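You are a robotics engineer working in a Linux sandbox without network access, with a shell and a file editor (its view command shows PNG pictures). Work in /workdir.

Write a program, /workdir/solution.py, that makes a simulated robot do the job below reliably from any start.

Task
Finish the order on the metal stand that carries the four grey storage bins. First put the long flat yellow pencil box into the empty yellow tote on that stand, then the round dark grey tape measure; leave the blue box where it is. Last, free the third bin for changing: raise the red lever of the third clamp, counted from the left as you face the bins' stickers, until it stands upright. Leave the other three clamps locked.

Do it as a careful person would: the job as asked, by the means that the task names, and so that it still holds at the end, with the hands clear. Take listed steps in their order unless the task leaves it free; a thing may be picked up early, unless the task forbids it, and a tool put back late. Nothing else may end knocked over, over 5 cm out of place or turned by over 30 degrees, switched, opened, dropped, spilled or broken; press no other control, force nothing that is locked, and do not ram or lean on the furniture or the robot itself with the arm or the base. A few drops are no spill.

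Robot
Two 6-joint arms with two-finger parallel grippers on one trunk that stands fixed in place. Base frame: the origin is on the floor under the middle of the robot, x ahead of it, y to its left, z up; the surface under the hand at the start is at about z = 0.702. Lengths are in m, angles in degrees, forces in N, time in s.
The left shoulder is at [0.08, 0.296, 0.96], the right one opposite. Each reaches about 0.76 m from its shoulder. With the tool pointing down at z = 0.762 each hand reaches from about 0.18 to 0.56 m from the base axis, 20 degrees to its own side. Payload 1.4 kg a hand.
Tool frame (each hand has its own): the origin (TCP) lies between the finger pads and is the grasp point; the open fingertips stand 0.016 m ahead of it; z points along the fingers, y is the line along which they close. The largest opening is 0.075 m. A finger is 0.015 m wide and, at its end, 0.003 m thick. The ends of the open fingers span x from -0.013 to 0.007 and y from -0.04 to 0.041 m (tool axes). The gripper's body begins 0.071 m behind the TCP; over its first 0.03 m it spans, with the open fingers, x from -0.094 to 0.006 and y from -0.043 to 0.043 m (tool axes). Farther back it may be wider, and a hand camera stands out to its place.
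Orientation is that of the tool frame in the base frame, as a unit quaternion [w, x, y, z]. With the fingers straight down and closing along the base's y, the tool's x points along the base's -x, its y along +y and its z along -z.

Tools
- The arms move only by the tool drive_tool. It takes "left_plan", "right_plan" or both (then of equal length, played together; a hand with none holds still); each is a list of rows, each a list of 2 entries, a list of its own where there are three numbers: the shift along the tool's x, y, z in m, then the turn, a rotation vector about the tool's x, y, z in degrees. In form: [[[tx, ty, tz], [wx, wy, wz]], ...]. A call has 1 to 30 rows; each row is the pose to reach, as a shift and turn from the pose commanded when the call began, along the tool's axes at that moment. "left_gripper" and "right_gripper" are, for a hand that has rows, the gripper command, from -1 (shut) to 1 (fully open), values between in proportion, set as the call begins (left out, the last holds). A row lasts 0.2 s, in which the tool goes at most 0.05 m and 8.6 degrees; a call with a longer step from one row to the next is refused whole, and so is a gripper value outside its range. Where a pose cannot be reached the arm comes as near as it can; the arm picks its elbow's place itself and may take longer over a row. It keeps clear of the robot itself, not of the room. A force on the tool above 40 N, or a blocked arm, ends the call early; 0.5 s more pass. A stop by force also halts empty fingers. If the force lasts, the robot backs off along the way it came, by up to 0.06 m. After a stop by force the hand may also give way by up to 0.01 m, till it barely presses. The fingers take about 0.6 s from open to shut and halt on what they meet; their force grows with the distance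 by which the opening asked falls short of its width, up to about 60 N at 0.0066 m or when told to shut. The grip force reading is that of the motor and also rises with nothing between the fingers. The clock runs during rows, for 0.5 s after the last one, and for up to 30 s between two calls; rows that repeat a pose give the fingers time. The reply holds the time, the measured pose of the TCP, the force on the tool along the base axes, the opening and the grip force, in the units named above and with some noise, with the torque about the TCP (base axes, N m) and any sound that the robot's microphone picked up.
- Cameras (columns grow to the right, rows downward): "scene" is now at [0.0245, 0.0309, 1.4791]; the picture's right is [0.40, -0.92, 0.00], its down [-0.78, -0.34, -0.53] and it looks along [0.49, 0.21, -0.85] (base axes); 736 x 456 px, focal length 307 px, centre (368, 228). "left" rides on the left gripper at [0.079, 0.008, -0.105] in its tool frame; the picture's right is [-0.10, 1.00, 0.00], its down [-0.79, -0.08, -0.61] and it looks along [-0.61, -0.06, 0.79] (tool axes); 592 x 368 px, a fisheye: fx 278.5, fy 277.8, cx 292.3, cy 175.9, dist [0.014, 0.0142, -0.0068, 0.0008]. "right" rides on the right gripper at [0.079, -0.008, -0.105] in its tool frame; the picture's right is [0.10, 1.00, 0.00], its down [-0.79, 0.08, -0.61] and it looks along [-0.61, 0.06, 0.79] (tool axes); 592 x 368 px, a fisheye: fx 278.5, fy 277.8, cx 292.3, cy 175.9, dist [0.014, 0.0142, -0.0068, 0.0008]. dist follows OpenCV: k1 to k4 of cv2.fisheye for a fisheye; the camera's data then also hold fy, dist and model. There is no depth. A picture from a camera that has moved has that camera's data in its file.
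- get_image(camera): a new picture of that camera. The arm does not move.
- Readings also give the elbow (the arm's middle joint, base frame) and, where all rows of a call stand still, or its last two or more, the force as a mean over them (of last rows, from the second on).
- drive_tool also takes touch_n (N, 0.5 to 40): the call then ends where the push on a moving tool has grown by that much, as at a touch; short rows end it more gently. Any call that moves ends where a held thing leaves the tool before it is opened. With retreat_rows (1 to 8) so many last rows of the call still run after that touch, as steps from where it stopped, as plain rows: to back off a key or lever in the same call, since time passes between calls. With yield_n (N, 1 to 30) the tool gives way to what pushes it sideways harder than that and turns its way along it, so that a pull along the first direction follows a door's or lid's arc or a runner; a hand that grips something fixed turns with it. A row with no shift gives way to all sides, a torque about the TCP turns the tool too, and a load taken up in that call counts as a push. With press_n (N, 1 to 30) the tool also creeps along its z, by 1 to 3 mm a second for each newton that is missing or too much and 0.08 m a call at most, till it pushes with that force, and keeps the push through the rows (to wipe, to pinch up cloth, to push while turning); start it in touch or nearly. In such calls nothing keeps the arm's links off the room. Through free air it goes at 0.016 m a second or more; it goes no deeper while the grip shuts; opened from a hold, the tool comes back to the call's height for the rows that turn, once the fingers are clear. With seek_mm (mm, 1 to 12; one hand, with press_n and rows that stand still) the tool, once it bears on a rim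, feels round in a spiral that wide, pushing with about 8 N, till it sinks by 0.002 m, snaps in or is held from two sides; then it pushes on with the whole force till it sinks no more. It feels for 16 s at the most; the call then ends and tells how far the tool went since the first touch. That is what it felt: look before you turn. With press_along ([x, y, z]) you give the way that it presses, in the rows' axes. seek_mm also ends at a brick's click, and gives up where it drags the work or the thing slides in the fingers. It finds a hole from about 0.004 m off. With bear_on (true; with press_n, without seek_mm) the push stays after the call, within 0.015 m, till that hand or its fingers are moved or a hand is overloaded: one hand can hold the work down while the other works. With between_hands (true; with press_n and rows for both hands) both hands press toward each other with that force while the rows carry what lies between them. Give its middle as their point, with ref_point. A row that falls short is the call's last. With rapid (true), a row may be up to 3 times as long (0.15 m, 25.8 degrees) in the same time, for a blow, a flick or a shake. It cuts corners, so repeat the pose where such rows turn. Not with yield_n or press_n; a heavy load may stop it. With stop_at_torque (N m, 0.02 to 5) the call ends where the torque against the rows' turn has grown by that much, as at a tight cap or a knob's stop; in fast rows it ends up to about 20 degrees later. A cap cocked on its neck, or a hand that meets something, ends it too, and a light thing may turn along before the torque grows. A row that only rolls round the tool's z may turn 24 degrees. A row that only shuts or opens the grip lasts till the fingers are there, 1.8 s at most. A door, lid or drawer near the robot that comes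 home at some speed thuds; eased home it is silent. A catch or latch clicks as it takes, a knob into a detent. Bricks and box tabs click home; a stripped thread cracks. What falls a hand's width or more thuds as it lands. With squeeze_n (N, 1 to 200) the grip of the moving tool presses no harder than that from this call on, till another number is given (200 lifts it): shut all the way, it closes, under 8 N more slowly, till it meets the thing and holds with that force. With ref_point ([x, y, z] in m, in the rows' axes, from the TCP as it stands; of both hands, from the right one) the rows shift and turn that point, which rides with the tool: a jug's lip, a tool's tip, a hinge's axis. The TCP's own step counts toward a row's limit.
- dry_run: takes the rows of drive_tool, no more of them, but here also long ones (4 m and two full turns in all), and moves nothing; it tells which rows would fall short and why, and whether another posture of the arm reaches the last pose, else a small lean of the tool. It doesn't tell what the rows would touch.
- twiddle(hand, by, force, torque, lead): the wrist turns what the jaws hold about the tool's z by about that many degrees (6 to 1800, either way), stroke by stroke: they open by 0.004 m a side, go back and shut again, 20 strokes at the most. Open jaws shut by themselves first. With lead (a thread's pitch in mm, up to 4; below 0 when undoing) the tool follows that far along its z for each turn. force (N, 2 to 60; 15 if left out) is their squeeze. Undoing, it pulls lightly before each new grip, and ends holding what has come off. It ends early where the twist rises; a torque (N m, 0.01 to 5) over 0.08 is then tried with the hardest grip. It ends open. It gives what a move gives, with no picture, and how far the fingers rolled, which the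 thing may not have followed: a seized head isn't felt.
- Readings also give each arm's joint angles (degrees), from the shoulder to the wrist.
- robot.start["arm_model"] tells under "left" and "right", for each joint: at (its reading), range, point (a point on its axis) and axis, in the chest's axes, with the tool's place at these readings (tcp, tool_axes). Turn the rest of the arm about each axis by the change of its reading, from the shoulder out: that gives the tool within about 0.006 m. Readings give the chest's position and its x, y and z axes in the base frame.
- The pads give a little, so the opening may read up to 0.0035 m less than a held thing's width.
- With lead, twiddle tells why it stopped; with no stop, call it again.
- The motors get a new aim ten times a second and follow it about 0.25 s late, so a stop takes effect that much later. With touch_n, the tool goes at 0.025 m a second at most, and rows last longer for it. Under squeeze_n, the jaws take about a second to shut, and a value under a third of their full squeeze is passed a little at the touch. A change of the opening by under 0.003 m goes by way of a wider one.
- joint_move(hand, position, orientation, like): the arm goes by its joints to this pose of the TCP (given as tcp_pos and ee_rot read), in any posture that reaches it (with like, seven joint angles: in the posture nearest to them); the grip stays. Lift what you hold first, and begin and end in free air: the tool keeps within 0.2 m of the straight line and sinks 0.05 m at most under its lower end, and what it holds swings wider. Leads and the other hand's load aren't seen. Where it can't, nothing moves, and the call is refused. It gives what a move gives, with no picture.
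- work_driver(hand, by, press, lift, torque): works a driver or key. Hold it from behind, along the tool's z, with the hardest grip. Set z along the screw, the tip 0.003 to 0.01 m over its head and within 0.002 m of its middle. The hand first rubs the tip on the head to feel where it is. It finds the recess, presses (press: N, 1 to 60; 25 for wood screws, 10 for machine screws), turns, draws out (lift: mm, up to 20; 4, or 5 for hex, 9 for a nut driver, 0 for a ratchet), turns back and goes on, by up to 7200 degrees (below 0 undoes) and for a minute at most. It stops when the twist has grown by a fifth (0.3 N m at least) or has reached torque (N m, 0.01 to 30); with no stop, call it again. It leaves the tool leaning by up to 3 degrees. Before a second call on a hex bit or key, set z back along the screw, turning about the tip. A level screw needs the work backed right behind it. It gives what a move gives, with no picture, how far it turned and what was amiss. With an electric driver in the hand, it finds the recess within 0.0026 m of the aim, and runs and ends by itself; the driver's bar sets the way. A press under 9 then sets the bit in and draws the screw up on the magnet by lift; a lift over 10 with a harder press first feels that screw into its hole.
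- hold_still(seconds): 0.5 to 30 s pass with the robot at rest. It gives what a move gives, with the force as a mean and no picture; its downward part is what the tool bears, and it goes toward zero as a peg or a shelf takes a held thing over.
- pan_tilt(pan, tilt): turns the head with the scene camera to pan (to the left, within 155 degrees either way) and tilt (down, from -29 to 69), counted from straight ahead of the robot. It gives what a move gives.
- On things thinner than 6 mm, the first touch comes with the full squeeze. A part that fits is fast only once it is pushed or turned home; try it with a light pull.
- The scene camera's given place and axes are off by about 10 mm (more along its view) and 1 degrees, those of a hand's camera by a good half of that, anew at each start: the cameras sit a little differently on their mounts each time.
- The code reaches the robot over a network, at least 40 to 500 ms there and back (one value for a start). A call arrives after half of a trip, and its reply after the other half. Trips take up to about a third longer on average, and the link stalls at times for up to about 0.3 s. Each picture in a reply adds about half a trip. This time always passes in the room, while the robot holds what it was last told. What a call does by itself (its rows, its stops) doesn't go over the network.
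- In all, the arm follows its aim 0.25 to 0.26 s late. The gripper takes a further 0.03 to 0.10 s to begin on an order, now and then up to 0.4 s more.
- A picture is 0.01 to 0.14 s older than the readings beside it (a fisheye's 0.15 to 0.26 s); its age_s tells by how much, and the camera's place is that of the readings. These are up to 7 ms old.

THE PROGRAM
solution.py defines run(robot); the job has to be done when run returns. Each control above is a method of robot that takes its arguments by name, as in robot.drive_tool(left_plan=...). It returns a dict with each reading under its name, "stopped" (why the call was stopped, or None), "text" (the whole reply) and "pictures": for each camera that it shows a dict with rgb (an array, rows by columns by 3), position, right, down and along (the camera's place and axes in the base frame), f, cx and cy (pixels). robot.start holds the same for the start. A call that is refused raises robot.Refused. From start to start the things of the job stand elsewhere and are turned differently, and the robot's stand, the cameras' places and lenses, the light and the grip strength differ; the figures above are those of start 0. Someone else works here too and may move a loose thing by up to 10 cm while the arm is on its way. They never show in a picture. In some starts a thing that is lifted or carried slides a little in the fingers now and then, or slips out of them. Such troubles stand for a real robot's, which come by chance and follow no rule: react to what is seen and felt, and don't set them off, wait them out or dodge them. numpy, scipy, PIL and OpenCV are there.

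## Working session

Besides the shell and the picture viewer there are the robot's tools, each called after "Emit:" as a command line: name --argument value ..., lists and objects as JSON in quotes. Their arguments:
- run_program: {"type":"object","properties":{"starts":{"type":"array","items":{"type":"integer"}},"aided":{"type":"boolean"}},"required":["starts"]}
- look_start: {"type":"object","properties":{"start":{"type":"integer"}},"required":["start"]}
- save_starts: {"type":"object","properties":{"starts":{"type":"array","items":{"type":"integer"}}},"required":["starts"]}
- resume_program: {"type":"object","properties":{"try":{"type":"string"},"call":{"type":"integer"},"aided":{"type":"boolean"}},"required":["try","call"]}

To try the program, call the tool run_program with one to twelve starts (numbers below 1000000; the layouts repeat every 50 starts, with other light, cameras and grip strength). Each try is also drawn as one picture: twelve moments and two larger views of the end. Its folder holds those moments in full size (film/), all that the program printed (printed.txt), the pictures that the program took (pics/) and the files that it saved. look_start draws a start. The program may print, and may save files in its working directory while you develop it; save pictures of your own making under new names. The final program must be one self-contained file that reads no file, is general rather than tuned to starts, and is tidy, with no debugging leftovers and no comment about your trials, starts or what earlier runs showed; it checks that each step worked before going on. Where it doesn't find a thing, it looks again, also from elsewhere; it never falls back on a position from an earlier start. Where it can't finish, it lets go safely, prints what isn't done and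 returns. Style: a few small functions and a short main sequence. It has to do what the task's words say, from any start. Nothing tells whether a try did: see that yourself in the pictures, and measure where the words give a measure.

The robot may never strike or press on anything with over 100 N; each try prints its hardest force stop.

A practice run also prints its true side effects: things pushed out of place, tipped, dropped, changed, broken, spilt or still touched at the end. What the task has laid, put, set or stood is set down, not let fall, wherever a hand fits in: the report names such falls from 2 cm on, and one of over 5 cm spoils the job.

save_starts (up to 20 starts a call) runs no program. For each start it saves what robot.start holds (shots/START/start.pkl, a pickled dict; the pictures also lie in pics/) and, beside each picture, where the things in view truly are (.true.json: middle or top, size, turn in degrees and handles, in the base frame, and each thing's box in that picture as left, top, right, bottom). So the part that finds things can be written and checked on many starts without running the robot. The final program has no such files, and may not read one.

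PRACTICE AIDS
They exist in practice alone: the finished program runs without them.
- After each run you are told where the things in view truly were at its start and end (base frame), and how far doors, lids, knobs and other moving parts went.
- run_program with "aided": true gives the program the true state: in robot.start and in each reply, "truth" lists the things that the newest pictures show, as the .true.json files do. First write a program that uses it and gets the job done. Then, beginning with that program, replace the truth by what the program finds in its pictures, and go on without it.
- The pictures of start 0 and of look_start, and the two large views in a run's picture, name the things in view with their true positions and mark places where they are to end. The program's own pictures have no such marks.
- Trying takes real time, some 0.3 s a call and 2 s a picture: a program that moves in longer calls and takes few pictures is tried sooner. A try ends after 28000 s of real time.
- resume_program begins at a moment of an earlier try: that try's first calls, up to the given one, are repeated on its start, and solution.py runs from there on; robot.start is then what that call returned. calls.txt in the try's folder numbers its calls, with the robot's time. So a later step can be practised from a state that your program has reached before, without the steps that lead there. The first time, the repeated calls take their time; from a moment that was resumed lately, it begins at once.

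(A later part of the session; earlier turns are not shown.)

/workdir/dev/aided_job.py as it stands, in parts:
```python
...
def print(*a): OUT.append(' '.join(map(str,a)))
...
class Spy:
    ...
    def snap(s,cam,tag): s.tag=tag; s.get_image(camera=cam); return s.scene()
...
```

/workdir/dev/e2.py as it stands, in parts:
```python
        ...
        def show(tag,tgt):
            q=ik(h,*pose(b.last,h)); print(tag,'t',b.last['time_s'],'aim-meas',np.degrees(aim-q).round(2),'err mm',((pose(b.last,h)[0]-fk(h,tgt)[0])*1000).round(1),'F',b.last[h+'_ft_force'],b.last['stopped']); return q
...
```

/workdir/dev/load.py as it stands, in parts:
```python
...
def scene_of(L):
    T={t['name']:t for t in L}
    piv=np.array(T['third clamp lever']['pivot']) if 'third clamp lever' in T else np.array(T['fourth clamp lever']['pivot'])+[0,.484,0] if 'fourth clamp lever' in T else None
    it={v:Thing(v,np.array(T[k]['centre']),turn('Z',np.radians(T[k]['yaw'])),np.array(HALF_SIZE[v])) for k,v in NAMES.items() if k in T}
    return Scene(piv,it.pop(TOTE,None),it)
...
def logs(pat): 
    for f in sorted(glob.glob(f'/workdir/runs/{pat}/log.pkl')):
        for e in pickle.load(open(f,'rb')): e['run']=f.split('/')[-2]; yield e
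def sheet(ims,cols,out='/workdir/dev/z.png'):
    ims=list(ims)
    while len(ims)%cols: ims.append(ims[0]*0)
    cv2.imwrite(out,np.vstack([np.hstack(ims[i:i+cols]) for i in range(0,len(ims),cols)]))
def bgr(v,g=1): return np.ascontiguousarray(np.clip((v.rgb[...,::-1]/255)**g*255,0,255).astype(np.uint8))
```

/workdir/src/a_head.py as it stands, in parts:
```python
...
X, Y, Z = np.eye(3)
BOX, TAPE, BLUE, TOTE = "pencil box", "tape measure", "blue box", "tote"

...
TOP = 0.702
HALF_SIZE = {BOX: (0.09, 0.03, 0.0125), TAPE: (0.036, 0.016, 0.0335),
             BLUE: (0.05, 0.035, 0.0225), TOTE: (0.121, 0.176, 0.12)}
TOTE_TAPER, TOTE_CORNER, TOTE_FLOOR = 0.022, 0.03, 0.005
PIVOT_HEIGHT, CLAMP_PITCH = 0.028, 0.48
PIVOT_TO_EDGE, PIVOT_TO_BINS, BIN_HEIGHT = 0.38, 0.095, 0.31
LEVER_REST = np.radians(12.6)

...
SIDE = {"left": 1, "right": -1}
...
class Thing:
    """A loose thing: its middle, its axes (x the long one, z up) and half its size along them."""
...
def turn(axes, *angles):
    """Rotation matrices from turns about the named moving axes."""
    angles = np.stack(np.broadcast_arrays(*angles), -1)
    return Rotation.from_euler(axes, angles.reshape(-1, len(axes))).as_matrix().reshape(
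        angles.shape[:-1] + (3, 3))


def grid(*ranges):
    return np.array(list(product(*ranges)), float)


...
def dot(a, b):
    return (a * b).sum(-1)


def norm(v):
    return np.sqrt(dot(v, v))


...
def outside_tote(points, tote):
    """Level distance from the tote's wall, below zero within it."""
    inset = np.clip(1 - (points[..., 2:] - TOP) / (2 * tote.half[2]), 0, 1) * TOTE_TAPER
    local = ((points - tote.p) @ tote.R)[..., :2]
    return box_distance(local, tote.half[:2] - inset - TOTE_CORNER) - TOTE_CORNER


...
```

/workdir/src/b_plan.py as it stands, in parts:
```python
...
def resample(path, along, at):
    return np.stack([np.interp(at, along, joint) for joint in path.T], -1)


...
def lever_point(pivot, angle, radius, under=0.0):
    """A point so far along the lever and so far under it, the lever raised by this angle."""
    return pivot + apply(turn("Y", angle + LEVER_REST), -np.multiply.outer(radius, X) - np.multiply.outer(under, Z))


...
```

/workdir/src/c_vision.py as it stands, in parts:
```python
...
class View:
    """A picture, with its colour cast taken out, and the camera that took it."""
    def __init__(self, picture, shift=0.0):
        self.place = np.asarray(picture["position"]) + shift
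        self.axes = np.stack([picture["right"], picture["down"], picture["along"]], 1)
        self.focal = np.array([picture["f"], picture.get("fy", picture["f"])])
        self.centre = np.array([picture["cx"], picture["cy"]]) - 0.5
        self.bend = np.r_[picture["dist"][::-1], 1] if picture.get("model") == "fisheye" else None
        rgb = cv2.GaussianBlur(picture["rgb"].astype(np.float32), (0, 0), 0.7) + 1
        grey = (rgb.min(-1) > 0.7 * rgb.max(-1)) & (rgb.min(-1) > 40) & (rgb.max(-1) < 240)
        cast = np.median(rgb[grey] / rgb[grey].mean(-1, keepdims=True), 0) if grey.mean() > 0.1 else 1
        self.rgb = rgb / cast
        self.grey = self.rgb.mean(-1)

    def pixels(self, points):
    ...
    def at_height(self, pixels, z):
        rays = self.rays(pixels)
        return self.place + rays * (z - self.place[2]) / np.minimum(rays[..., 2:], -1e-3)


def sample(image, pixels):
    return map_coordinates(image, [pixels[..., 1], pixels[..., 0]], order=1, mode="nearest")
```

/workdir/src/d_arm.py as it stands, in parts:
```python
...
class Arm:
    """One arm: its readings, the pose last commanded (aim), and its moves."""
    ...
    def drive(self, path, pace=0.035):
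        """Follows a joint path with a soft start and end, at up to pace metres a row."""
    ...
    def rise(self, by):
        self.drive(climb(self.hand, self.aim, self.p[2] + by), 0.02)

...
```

View /workdir/dev/z.png

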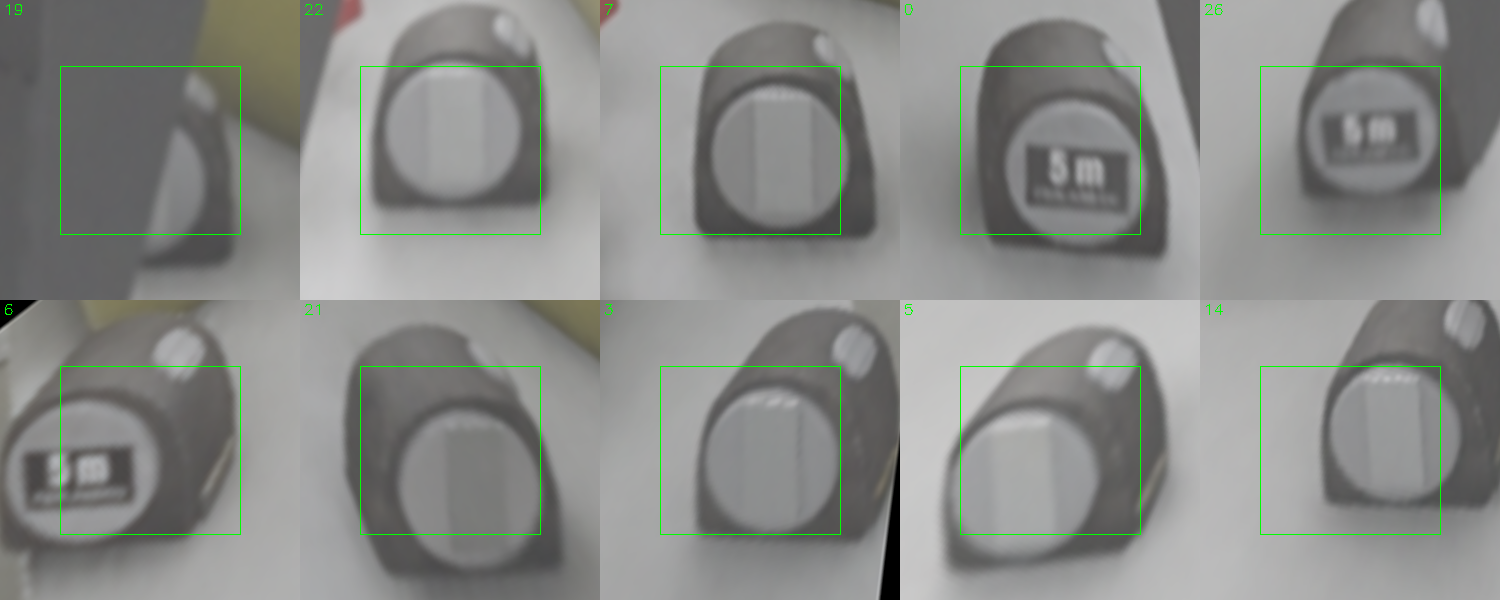

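```bash
cd /workdir; python3 - <<'E'
s=open('src/a_head.py').read()
s=s.replace('BOX, TAPE, BLUE, TOTE = "pencil box", "tape measure", "blue box", "tote"','BOX, TAPE, BLUE, TOTE, HANDLE = "pencil box", "tape measure", "blue box", "tote", "red handle"')
s=s.replace("TOTE: (0.121, 0.176, 0.12)}","TOTE: (0.121, 0.176, 0.12), HANDLE: (0.032, 0.011, 0.006)}").replace("TAPE: (0.036, 0.016, 0.0335)","TAPE: (0.035, 0.016, 0.0335)")
s=s.replace("LEVER_REST = np.radians(12.6)","LEVER_REST, HANDLE_RADIUS = np.radians(12.6), 0.08")
open('src/a_head.py','w').write(s)
s=open('src/c_vision.py').read()
s=s[:s.index('def sample')].rstrip()+'\n'
s=s.replace('''        self.grey = self.rgb.mean(-1)
''','''        self.hidden = np.ones(rgb.shape[:2], np.uint8)
        self.hidden[3:-3, 3:-3] = 0
''')
s+='''
    def cue(self, name):
        """An image in which the named thing is brighter than its surroundings."""
        r, g, b = np.moveaxis(self.rgb, -1, 0)
        if name == TAPE:
            return -np.log(self.rgb.max(-1) + 5)
        colour = {BLUE: b - r, HANDLE: r - g - 2 * np.maximum(g - b, 0)}.get(name, np.minimum(r, g) - b)
        return np.clip(colour / (self.rgb.mean(-1) + 15), 0, 0.45)

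    def cover(self, points, margin=1):
        """A mask of the convex shape that these points span."""
        hull = cv2.convexHull(np.clip(self.pixels(points), -2000, 2000).astype(np.int32))
        mask = cv2.fillConvexPoly(np.zeros_like(self.hidden), hull, 1)
        return cv2.polylines(mask, [hull], True, 1, 2 * margin - 1)


def sample(image, pixels):
    return map_coordinates(image, [pixels[..., 1], pixels[..., 0]], order=1, mode="nearest")


def corners(thing):
    """Points that span a thing's shape."""
    local = grid((-1, 1), (-1, 1), (-1, 1)) * thing.half
    arc = np.linspace(0, np.pi, 11)
    if thing.name == TAPE:
        arch = np.vstack([np.c_[np.cos(arc), np.sin(arc)], [(-1, -1), (1, -1)]])
        local = np.array([(x, side, z) for x, z in arch for side in (-1, 1)])
        local = local[:, [0, 1, 2] if thing.half[2] > thing.half[1] else [0, 2, 1]] * thing.half
    if thing.name == TOTE:
        local[:, :2] -= np.sign(local[:, :2]) * (TOTE_CORNER + TOTE_TAPER * (local[:, 2:] < 0))
        local = (local[:, None] + TOTE_CORNER * turn("Z", np.arange(16) * np.pi / 8) @ X).reshape(-1, 3)
    return thing.p + local @ thing.R.T


def outline(view, thing, count=90):
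    """Points along a thing's outline as the camera sees it, and the way outward in the picture."""
    points = corners(thing)
    sight = points - view.place
    axis = (sight / norm(sight)[:, None]).mean(0)
    across = np.cross(axis, view.axes[:, 0])
    flat = sight @ np.c_[np.cross(across, axis), across] / np.maximum(sight @ axis, 0.01)[:, None]
    ring = cv2.convexHull(flat.astype(np.float32), returnPoints=False).ravel()
    ring = points[np.r_[ring, ring[0]]]
    along = np.r_[0, np.cumsum(norm(np.diff(view.pixels(ring), axis=0)))]
    at = (np.arange(count) + 0.5) / count * along[-1]
    points = resample(ring, along, at)
    way = view.pixels(resample(ring, along, at + 0.05)) - view.pixels(points)
    return points, way[:, ::-1] * (1, -1) / (norm(way)[:, None] + 1e-9)


def contrast(cue, pixels, outward, span):
    return sample(cue, pixels - span * outward) - sample(cue, pixels + span * outward)


def fit(view, cue, guess, doubt, reaches):
    """Draws a thing's outline onto the edges in the picture.

    doubt is how far the guess may be off (shift in m, then turn in rad) and reaches how many
    pixels to search in each round. Gives the fitted thing and the share of its outline found.
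    """
    span = 1.2 if view.bend is None else 2.0
    change, thing = np.zeros(6), guess

    def moved(change):
        shift, spin = (change * doubt).reshape(2, 3)
        return replace(guess, p=guess.p + shift, R=cv2.Rodrigues(spin)[0] @ guess.R)

    for reach in reaches:
        points, outward = outline(view, thing)
        pixels = view.pixels(points)
        offsets = np.linspace(-reach, reach, 41)
        probes = pixels[:, None] + offsets[:, None] * outward[:, None]
        steps = contrast(cue, probes, outward[:, None], span) * (sample(view.hidden, probes) == 0)
        best = (steps * (1 - 0.3 * (offsets / reach) ** 2)).argmax(1)
        edges = pixels + offsets[best, None] * outward
        weight = np.clip((steps.max(1) - 0.04) / 0.12, 0, 1) * (sample(view.hidden, pixels) == 0)
        local = (points - thing.p) @ thing.R

        def misses(change):
            trial = moved(change)
            return dot(view.pixels(trial.p + local @ trial.R.T) - edges, outward)

        for _ in range(3):
            miss = misses(change)
            slope = np.stack([misses(change + step) - miss for step in 1e-3 * np.eye(6)]) / 1e-3
            trust = weight / (1 + (4 * miss / reach) ** 2) / (2 + reach / 2) ** 2
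            change = change - np.linalg.solve(slope * trust @ slope.T + np.eye(6), slope * trust @ miss + change)
        thing = moved(change)
    points, outward = outline(view, thing)
    pixels = view.pixels(points)
    seen = sample(view.hidden, pixels) == 0
    found = np.clip(contrast(cue, pixels, outward, span) / 0.2, 0, 1)[seen]
    return thing, found.sum() / max(seen.sum(), 0.4 * len(seen))


def blobs(view, mask, height, least_area):
    """Where the patches of a mask lie, taken to be at that height; the largest first."""
    _, _, stats, centres = cv2.connectedComponentsWithStats((mask & (view.hidden == 0)).astype(np.uint8))
    places = view.at_height(centres[1:], height)
    areas = stats[1:, cv2.CC_STAT_AREA] * ((places - view.place) @ view.axes[:, 2] / view.focal[0]) ** 2
    return [places[i] for i in np.argsort(-areas) if areas[i] > least_area]


def find_handles(view):
    places = blobs(view, view.cue(HANDLE) > 0.4, TOP + PIVOT_HEIGHT + 0.018, 6e-4)
    return [p for p in places if p[0] < 0.9]


def third_pivot(handles):
    """The third lever's pivot, from a row of red handles in which both outer ones show."""
    for first, last in product(handles, handles):
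        if abs(first[1] - last[1] - 3 * CLAMP_PITCH) < 0.1 and abs(first[0] - last[0]) < 0.07:
            third = (first + 2 * last) / 3
            third = next((p for p in handles if norm(p - third) < 0.02), third)
            return third - lever_point(np.zeros(3), 0, HANDLE_RADIUS)
    return None


def ways_to_lie(name):
    long, wide, high = HALF_SIZE[name]
    return [np.array([long, wide, high])] + [np.array([long, high, wide])] * (name in (BOX, TAPE))


def find(view, cue, name, places):
    """The named thing at whichever of these rough places it shows best, or None."""
    reaches = (24, 16, 10, 6, 3, 2) if name == TOTE else (7, 5, 3, 2)
    best, best_share = None, 0.45
    for place, half in product(places, ways_to_lie(name)):
        for yaw in np.arange(0, np.pi * (2 if name == TAPE and half[1] > half[2] else 1), np.pi / 6):
            guess = Thing(name, np.r_[place[:2], TOP + half[2]], turn("Z", yaw), half)
            thing, share = fit(view, cue, guess, (0.05, 0.05, 1e-4, 1e-4, 1e-4, 0.5), reaches)
            share -= 0.05 * (half[2] != HALF_SIZE[name][2])
            if share > best_share:
                best, best_share = thing, share
    return best


def find_things(view, pivot):
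    """The tote and the small things that the head camera shows on the stand's top."""
    top = view.cover(grid(pivot[0] + np.array([0.015 - PIVOT_TO_EDGE, 0.02]),
                          pivot[1] + np.array([-1.35, 2.3]) * CLAMP_PITCH, [TOP])) > 0
    things = {}
    for name in (TOTE, BLUE, BOX, TAPE):
        cue = view.cue(name)
        if name == TAPE:
            mask = cv2.morphologyEx(cue, cv2.MORPH_TOPHAT, np.ones((45, 45))) > 0.45
            mask = cv2.morphologyEx(mask.astype(np.uint8), cv2.MORPH_OPEN, np.ones((3, 3)))
        else:
            mask = (cue > (0.3 if name == TOTE else 0.14)).astype(np.uint8)
        mask = cv2.morphologyEx(mask & (1 - view.hidden), cv2.MORPH_CLOSE, np.ones((9, 9))) > 0
        half = HALF_SIZE[name]
        places = blobs(view, mask if name == TOTE else mask & top, TOP + half[2], half[0] * half[1])
        thing = find(view, cue, name, [p for p in places if p[0] < pivot[0] - 0.03][:3])
        if thing:
            things[name] = thing
            view.hidden |= view.cover(corners(thing), 4 if name == TOTE else 1)
    return things


'''
open('src/c_vision.py','w').write(s)
E
cat > dev/park_job.py <<'E'
def run(real):
    robot=Spy(real); arms={h:Arm(robot,h) for h in SIDE}
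    try:
        for a in arms.values():
            a.rise(TOP+.31-a.p[2]); a.drive(np.radians([70 * SIDE[a.hand], 5, 85, 65, 0, 0]))
        robot.pan_tilt(pan=5,tilt=52); robot.snap('scene','parked')
    finally: pickle.dump(robot.log,open('log.pkl','wb'))
E
cat src/a_head.py src/b_plan.py src/d_arm.py dev/aided_job.py dev/park_job.py > solution.py
cat > dev/t7.py <<'E'
exec(open('dev/load.py').read())
import re
ims=[]; prev=None
for e in logs(sys.argv[1]):
    if e['tag']!='parked': continue
    first=e['run']!=prev; prev=e['run']
    v=View(e['pic']); T=scene_of(e['T'].values()); t0=time.time(); H=find_handles(v); pv=third_pivot(H)
    o=e['run'][4:]+f' H{len(H)} '+(str(((pv-T.pivot)*1000)[:2].round()) if pv is not None else 'NONE')
    th=find_things(v,T.pivot if pv is None else pv); im=bgr(v); bad=False
    for n in (TOTE,BLUE,BOX,TAPE):
        t=T.tote if n==TOTE else T.items[n]; inside=n!=TOTE and outside_tote(t.p,T.tote)<0
        if n in th:
            dy=(np.degrees(th[n].yaw-t.yaw)+90)%180-90; bad|=inside or abs(dy)>15 or norm(th[n].p-t.p)>.03
            o+=f' {n[:4]} {((th[n].p-t.p)*1000)[:2].round()} {dy:.0f}'+('*' if th[n].half[2]!=HALF_SIZE[n][2] else '')
            cv2.polylines(im,[v.pixels(outline(v,th[n])[0]).round().astype(np.int32)],True,(0,255,0))
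        elif not inside: o+=f' {n} MISSING'; bad=True
    if first or bad: print(o,f'{time.time()-t0:.1f}s'); ims.append(im[60:380,40:])
sheet(ims[:9],3)
E
python3 dev/t7.py '00[67]*'
```

```text
start1 H4 [ 3. -6.] tote [  6. -11.] -2 blue [-4.  2.] -1 penc [-0. -3.] -1 tape [0. 0.] 1 0.5s
start1 H4 [ 3. -6.] tote [  5. -11.] -1 blue [-4.  2.] -2 tape [ -60. -474.] 64 0.5s
start0 H3 [-7. -5.] tote [-14.   3.] -4 blue [-12.  -9.] -0 pencil box MISSING tape [-12.  -4.] 0 0.4s
start0 H3 [-7. -5.] tote [-14.   3.] -4 blue [-12.  -9.] -0 pencil box MISSING tape [-14.  -7.] -3 0.4s
start0 H3 [-7. -5.] tote [-14.   3.] -5 blue [-12.  -9.] 0 pencil box MISSING tape [-14.  -7.] -3 0.4s
start0 H3 [-7. -5.] tote [-14.   3.] -5 blue [-12.  -9.] -0 tape [ 213. -405.] 54 0.4s
start16 H2 [-33. -10.] tote [-31.  -9.] -4 blue [-24.  12.] -0 pencil box MISSING tape [-20.  12.] 18 0.4s
start16 H2 [-33. -10.] tote [-32. -10.] -3 blue [-24.  13.] -0 pencil box MISSING tape [-20.  12.] 19 0.5s
start16 H2 [-34. -10.] tote [-33. -10.] -5 blue [-24.  13.] 0 pencil box MISSING tape [-20.  12.] 19 0.5s
start16 H2 [-33. -10.] tote [-31.  -9.] -3 blue [-24.  13.] 0 tape [-20.  12.] 18 0.4s
start16 H2 [-33. -10.] tote [-30.  -9.] -3 blue [-24.  12.] -0 tape [-20.  12.] 19 0.4s
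start16 H2 [-33. -10.] tote [-31. -10.] -3 blue [-24.  12.] 0 tape [-26.   6.] 5 0.4s
start16 H2 [-34. -10.] tote [-30.  -9.] -2 blue [-24.  13.] 0 tape [ 97. 755.] 78 0.3s
start19 H4 [7. 1.] tote [-0.  5.] 1 blue [4. 0.] -0 penc [4. 1.] -1 tape [4. 1.] -3 0.5s
start19 H4 [7. 1.] tote [-0.  5.] 1 blue [4. 0.] -0 tape [257. 751.] 76* 0.4s
start24 H3 [  3. -19.] tote [ -3. -13.] 1 blue [  8. -10.] 1 pencil box MISSING tape [  4. -10.] -1 0.5s
start24 H3 [  3. -19.] tote [ -3. -12.] 1 blue [  8. -11.] 2 tape [270. 300.] -12* 0.4s
start5 H3 [14. 35.] tote [ 1. 26.] 1 blue [17. 38.] 1 pencil box MISSING tape [14. 30.] -4 0.4s
start5 H3 [14. 35.] tote [ 1. 25.] 1 blue [17. 38.] 1 penc [12. 31.] 1 tape [14. 30.] -4 0.5s
start5 H3 [14. 35.] tote [ 1. 25.] 1 blue [17. 38.] 1 tape [14. 30.] -4 0.4s
start5 H3 [14. 35.] tote [ 1. 25.] 1 blue [17. 38.] 1 tape [14. 30.] -4 0.4s
start5 H3 [14. 35.] tote [ 1. 25.] 1 blue [17. 38.] 1 tape [183. 550.] 37 0.3s
start8 H3 [ -3. -13.] tote [-15. -12.] 0 blue [ -3. -18.] 0 pencil box MISSING tape [ -8. -13.] 5 0.5s
start8 H3 [ -4. -13.] tote [-15. -12.] 0 blue [ -3. -18.] 0 penc [ -4. -13.] -1 tape [ -7. -12.] 83* 0.5s
start8 H3 [ -4. -13.] tote [-15. -12.] 0 blue [ -3. -18.] 0 penc [ -5. -13.] -1 tape [ -7. -11.] 80* 0.5s
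start8 H3 [ -4. -13.] tote [-15. -11.] 0 blue [ -3. -18.] 0 penc [ -5. -13.] -1 tape [-10. -11.] -85* 0.5s
start8 H3 [ -4. -13.] tote [-15. -11.] 0 blue [ -3. -17.] 0 penc [-11.   4.] -1 tape [-10. -11.] -87* 0.5s
start8 H3 [ -4. -13.] tote [-15. -12.] 0 blue [ -3. -17.] 0 pencil box MISSING tape [-13. -13.] -19 0.5s
start8 H3 [ -4. -13.] tote [-15. -11.] 0 blue [ -3. -17.] 0 pencil box MISSING tape [217. 628.] -52 0.5s
```

View /workdir/dev/z.png

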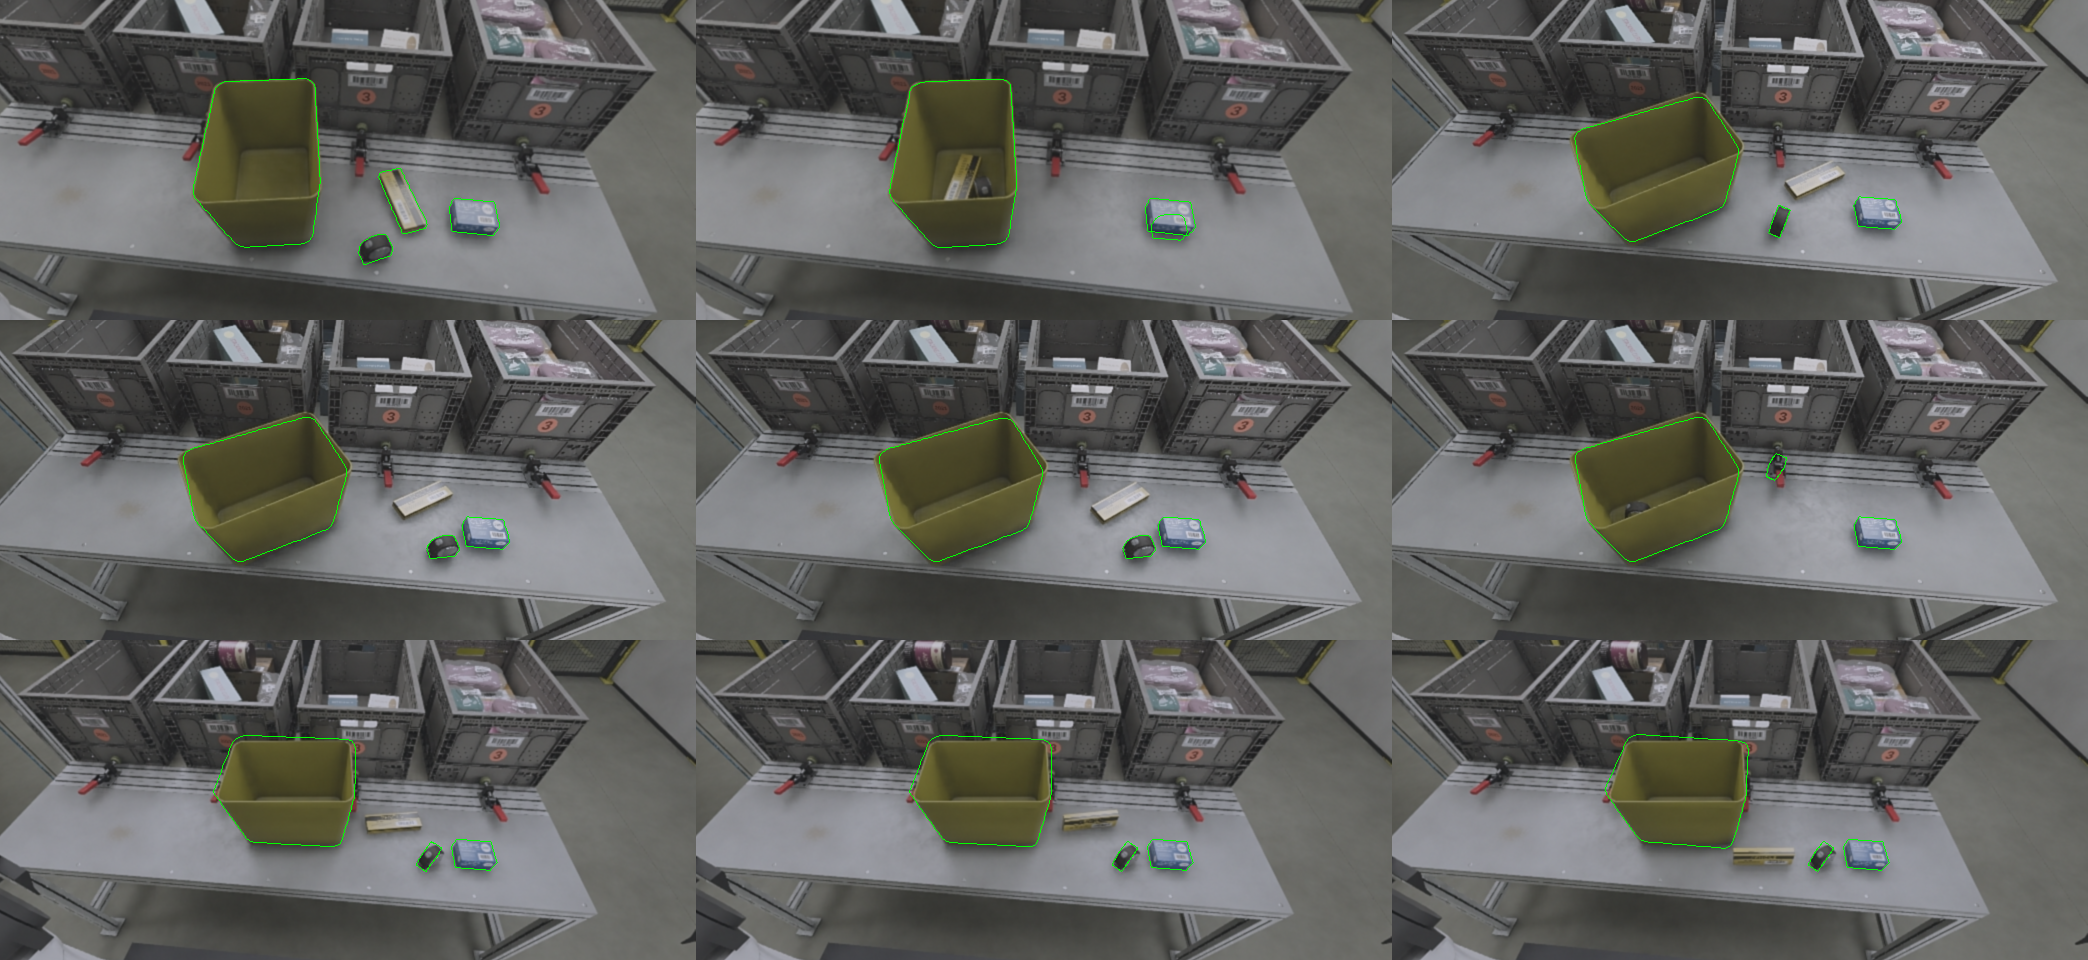

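```bash
cd /workdir && ls -la . src dev runs && cat src/a_head.py
```

```text
.:
total 60
drwxr-xr-x  8 agent agent  4096 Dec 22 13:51 .
drwxr-xr-x 22 root  root   4096 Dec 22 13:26 ..
drwxr-xr-x  2 agent agent  4096 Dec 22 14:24 dev
drwxr-xr-x  2 agent agent  4096 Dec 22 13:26 pics
drwxr-xr-x 12 agent agent  4096 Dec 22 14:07 runs
drwxr-xr-x 32 agent agent  4096 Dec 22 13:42 shots
-rw-r--r--  1 agent agent 27761 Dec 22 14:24 solution.py
drwxr-xr-x  2 agent agent  4096 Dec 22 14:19 src
drwxr-xr-x  3 agent agent  4096 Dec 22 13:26 start0

dev:
total 8932
drwxr-xr-x 2 agent agent    4096 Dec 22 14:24 .
drwxr-xr-x 8 agent agent    4096 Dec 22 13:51 ..
-rw-r--r-- 1 agent agent    4755 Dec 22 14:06 aided_job.py
-rw-r--r-- 1 agent agent    1289 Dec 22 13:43 e1.py
-rw-r--r-- 1 agent agent    2039 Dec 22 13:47 e2.py
-rw-r--r-- 1 agent agent    1267 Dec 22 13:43 exp_base.py
-rw-r--r-- 1 agent agent    4216 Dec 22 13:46 feas.py
-rw-r--r-- 1 agent agent    1207 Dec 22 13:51 feas2.py
-rw-r--r-- 1 agent agent    1045 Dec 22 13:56 feas3.py
-rw-r--r-- 1 agent agent    2531 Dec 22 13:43 kin.py
-rw-r--r-- 1 agent agent    1497 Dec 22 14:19 load.py
-rw-r--r-- 1 agent agent 1436864 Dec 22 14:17 m1.png
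-rw-r--r-- 1 agent agent 3511876 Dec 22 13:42 m2.png
-rw-r--r-- 1 agent agent 1596369 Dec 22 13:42 m3.png
-rw-r--r-- 1 agent agent     553 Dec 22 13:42 mont.py
-rw-r--r-- 1 agent agent    5173 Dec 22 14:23 mounts.pkl
-rw-r--r-- 1 agent agent     332 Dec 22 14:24 park_job.py
-rw-r--r-- 1 agent agent     542 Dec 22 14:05 show.py
-rw-r--r-- 1 agent agent     761 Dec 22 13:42 summ.py
-rw-r--r-- 1 agent agent     523 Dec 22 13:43 t1.py
-rw-r--r-- 1 agent agent    1513 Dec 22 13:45 t2.py
-rw-r--r-- 1 agent agent    1403 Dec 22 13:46 t3.py
-rw-r--r-- 1 agent agent     581 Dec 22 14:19 t4.py
-rw-r--r-- 1 agent agent    2387 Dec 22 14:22 t5.py
-rw-r--r-- 1 agent agent     683 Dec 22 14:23 t6.py
-rw-r--r-- 1 agent agent    1074 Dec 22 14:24 t7.py
-rw-r--r-- 1 agent agent     781 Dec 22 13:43 top.py
-rw-r--r-- 1 agent agent 2485309 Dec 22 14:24 z.png

runs:
total 48
drwxr-xr-x 12 agent agent 4096 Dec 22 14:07 .
drwxr-xr-x  8 agent agent 4096 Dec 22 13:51 ..
drwxr-xr-x  3 agent agent 4096 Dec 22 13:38 002_start1
drwxr-xr-x  4 agent agent 4096 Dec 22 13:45 004_start1
drwxr-xr-x  4 agent agent 4096 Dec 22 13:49 005_start1
drwxr-xr-x  4 agent agent 4096 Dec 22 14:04 006_start1
drwxr-xr-x  4 agent agent 4096 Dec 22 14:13 007_start0
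drwxr-xr-x  4 agent agent 4096 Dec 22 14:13 007_start16
drwxr-xr-x  4 agent agent 4096 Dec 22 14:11 007_start19
drwxr-xr-x  4 agent agent 4096 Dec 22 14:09 007_start24
drwxr-xr-x  4 agent agent 4096 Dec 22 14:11 007_start5
drwxr-xr-x  4 agent agent 4096 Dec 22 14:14 007_start8

src:
total 44
drwxr-xr-x 2 agent agent  4096 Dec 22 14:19 .
drwxr-xr-x 8 agent agent  4096 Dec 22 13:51 ..
-rw-r--r-- 1 agent agent  7693 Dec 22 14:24 a_head.py
-rw-r--r-- 1 agent agent 11626 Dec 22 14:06 b_plan.py
-rw-r--r-- 1 agent agent  9574 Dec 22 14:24 c_vision.py
-rw-r--r-- 1 agent agent  3355 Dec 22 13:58 d_arm.py
"""Packs the pencil box and the tape measure into the tote, then opens the third clamp.

The head camera finds everything roughly and the hand cameras guide the last centimetres.
Where no one arm reaches both an item and the tote's floor, one hand sets the item down
at a spot on the stand that both reach, and the other takes it on from there.
"""
from dataclasses import dataclass, field, replace
from itertools import product

import cv2
import numpy as np
from scipy.ndimage import map_coordinates
from scipy.optimize import least_squares, minimize
from scipy.spatial.transform import Rotation

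X, Y, Z = np.eye(3)
BOX, TAPE, BLUE, TOTE, HANDLE = "pencil box", "tape measure", "blue box", "tote", "red handle"

# The stand and the things on it (m).
TOP = 0.702
HALF_SIZE = {BOX: (0.09, 0.03, 0.0125), TAPE: (0.035, 0.016, 0.0335),
             BLUE: (0.05, 0.035, 0.0225), TOTE: (0.121, 0.176, 0.12), HANDLE: (0.032, 0.011, 0.006)}
TOTE_TAPER, TOTE_CORNER, TOTE_FLOOR = 0.022, 0.03, 0.005
PIVOT_HEIGHT, CLAMP_PITCH = 0.028, 0.48
PIVOT_TO_EDGE, PIVOT_TO_BINS, BIN_HEIGHT = 0.38, 0.095, 0.31
LEVER_REST, HANDLE_RADIUS = np.radians(12.6), 0.08

# The arms (m, rad). Joints: swing, shoulder, elbow, wrist pitch, wrist yaw, roll.
SIDE = {"left": 1, "right": -1}
SHOULDER, UPPER, FORE, WRIST, HAND, CRANK = 0.02, 0.264, 0.2522, 0.074, 0.1664, 0.044
BEND = np.radians(13.76)
LOW, HIGH = np.radians([[-100, -30, 28, -83, -80, -113], [100, 112, 165, 83, 80, 113]])
OPEN, FINGERTIP = 0.075, 0.016
SQUEEZE = 40  # N
ROOM = 0.045  # clearance beyond which a pose counts as quite free
EXTRA_CARRY = 3.0  # cost of one more pick and set-down, as against that of tight clearances


class Setback(Exception):
    """A step did not work out; the job may go on after a fresh look."""


@dataclass
class Thing:
    """A loose thing: its middle, its axes (x the long one, z up) and half its size along them."""
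    name: str
    p: np.ndarray
    R: np.ndarray
    half: np.ndarray

    @property
    def yaw(self):
        return np.arctan2(self.R[1, 0], self.R[0, 0])


@dataclass
class Scene:
    """What is known of the stand: the third lever's pivot, the tote and the small things."""
    pivot: np.ndarray = None
    tote: Thing = None
    items: dict = field(default_factory=dict)

    def without(self, name):
        return replace(self, items={n: t for n, t in self.items.items() if n != name})


# ---------------------------------------------------------------- geometry

def turn(axes, *angles):
    """Rotation matrices from turns about the named moving axes."""
    angles = np.stack(np.broadcast_arrays(*angles), -1)
    return Rotation.from_euler(axes, angles.reshape(-1, len(axes))).as_matrix().reshape(
        angles.shape[:-1] + (3, 3))


def grid(*ranges):
    return np.array(list(product(*ranges)), float)


def apply(R, v):
    return np.einsum("...ij,...j->...i", R, v)


def dot(a, b):
    return (a * b).sum(-1)


def norm(v):
    return np.sqrt(dot(v, v))


def resting(name, x, y, yaw):
    half = np.array(HALF_SIZE[name])
    return Thing(name, np.array([x, y, TOP + half[2]]), turn("Z", yaw), half)


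def arm_base(hand):
    return np.array([0.06, 0.3 * SIDE[hand], 0.96])


def forward(hand, q):
    """Tool position, tool axes and the centres of balls that cover the forearm and wrist."""
    swing, shoulder, elbow, pitch, yaw, roll = np.moveaxis(q, -1, 0)[..., None]
    out = np.cos(swing) * X + np.sin(swing) * Y

    def way(angle):
        return out * np.sin(angle) + Z * np.cos(angle)

    link, under = way(shoulder + elbow + pitch), way(shoulder + elbow + pitch + np.pi / 2)
    knuckle = (arm_base(hand) + SHOULDER * out + UPPER * way(shoulder)
               + FORE * way(shoulder + elbow - BEND))
    wrist = knuckle + WRIST * link
    z = link * np.cos(yaw) + np.cross(Z, out) * np.sin(yaw)
    x = under * np.cos(roll) + np.cross(z, under) * np.sin(roll)
    balls = [knuckle - back * way(shoulder + elbow) for back in (0.2, 0.15, 0.1, 0.05, 0)]
    balls += [wrist, wrist - 0.06 * under, knuckle - 0.04 * under + 0.02 * link]
    return wrist + HAND * z + CRANK * x, np.stack([x, np.cross(z, x), z], -1), np.stack(balls, -2)


ARM_RADII = [0.032, 0.03, 0.03, 0.03, 0.042, 0.035, 0.04, 0.035]


def inverse(hand, p, R):
    """Joint angles for tool poses; a pose out of reach gives angles beyond the limits."""
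    x, z = R[..., 0], R[..., 2]
    wrist = p - HAND * z - CRANK * x - arm_base(hand)
    swing = np.arctan2(wrist[..., 1], wrist[..., 0])
    out = np.cos(swing)[..., None] * X + np.sin(swing)[..., None] * Y
    slope = np.arctan2(dot(z, out), z[..., 2]) % (2 * np.pi)
    u = dot(wrist, out) - SHOULDER - WRIST * np.sin(slope)
    v = wrist[..., 2] - WRIST * np.cos(slope)
    fold = np.arccos(np.clip((u * u + v * v - UPPER ** 2 - FORE ** 2) / (2 * UPPER * FORE), -1, 1))
    shoulder = np.arctan2(u, v) - np.arctan2(FORE * np.sin(fold), UPPER + FORE * np.cos(fold))
    under = out * np.cos(slope)[..., None] - Z * np.sin(slope)[..., None]
    yaw = np.arcsin(np.clip(dot(z, np.cross(Z, out)), -1, 1))
    roll = np.arctan2(dot(x, np.cross(z, under)), dot(x, under))
    return np.stack([swing, shoulder, fold + BEND, slope - shoulder - fold - BEND, yaw, roll], -1)


def reachable(q, spare=0.0):
    return ((q >= LOW + spare) & (q <= HIGH - spare)).all(-1)


def hand_balls(gap):
    """Balls (x, y, z, radius) in the tool frame that cover the gripper at this opening."""
    balls = [(0.088, 0, -0.117, 0.022), (0.04, 0, -0.12, 0.012), (-0.044, 0, -0.11, 0.033)]
    for side in (-1, 1):
        y = side * gap / 2
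        balls += [(-0.003, y, 0.01, 0.006), (-0.012, y, -0.018, 0.014), (-0.03, y, -0.045, 0.02)]
        balls += [(x, side * max(gap / 2 + 0.014, 0.032), -0.066, 0.012) for x in (-0.082, -0.003)]
    return np.array(balls)


def thing_balls(thing):
    """Balls that fill a thing, in the frame that its pose is given in."""
    radius = thing.half.min()
    inner = np.unique(grid((-1, 0, 1), (-1, 1), (-1, 1)) * (thing.half - radius), axis=0)
    return np.c_[thing.p + inner @ thing.R.T, np.full(len(inner), radius)]


def box_distance(local, half):
    beyond = np.abs(local) - half
    return norm(np.maximum(beyond, 0)) + np.minimum(beyond.max(-1), 0)


def outside_tote(points, tote):
    """Level distance from the tote's wall, below zero within it."""
    inset = np.clip(1 - (points[..., 2:] - TOP) / (2 * tote.half[2]), 0, 1) * TOTE_TAPER
    local = ((points - tote.p) @ tote.R)[..., :2]
    return box_distance(local, tote.half[:2] - inset - TOTE_CORNER) - TOTE_CORNER


def clearance(points, radii, scene):
    """Free room round balls. Room to low things, which are passed slowly, counts double."""
    x, y, z = np.moveaxis(points - (scene.pivot[0], scene.pivot[1], TOP), -1, 0)
    tote = np.hypot(outside_tote(points, scene.tote), np.maximum(z - 2 * scene.tote.half[2], 0))
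    bins = np.maximum(PIVOT_TO_BINS - x, z - BIN_HEIGHT)
    beside = (y + CLAMP_PITCH / 2) % CLAMP_PITCH - CLAMP_PITCH / 2
    low = [box_distance(np.stack([x, beside, z], -1), (0.11, 0.015, 0.06))]
    low += [box_distance((points - t.p) @ t.R, t.half) for t in scene.items.values()]
    return np.minimum(np.minimum(tote, bins) - radii, 2 * (np.min(low, 0) - radii))


def body(hand, q, balls):
    """Centres and radii of the arm's balls and of the given ones, which ride with the tool."""
    p, R, arm = forward(hand, q)
    riding = p[..., None, :] + balls[:, :3] @ np.swapaxes(R, -1, -2)
    return np.concatenate([arm, riding], -2), np.r_[ARM_RADII, balls[:, 3]]


def crowding(room):
    """The cost of having only so much clearance."""
    return np.where(room > 0.003, (np.maximum(ROOM - room, 0) / 0.02) ** 3, np.inf)
```

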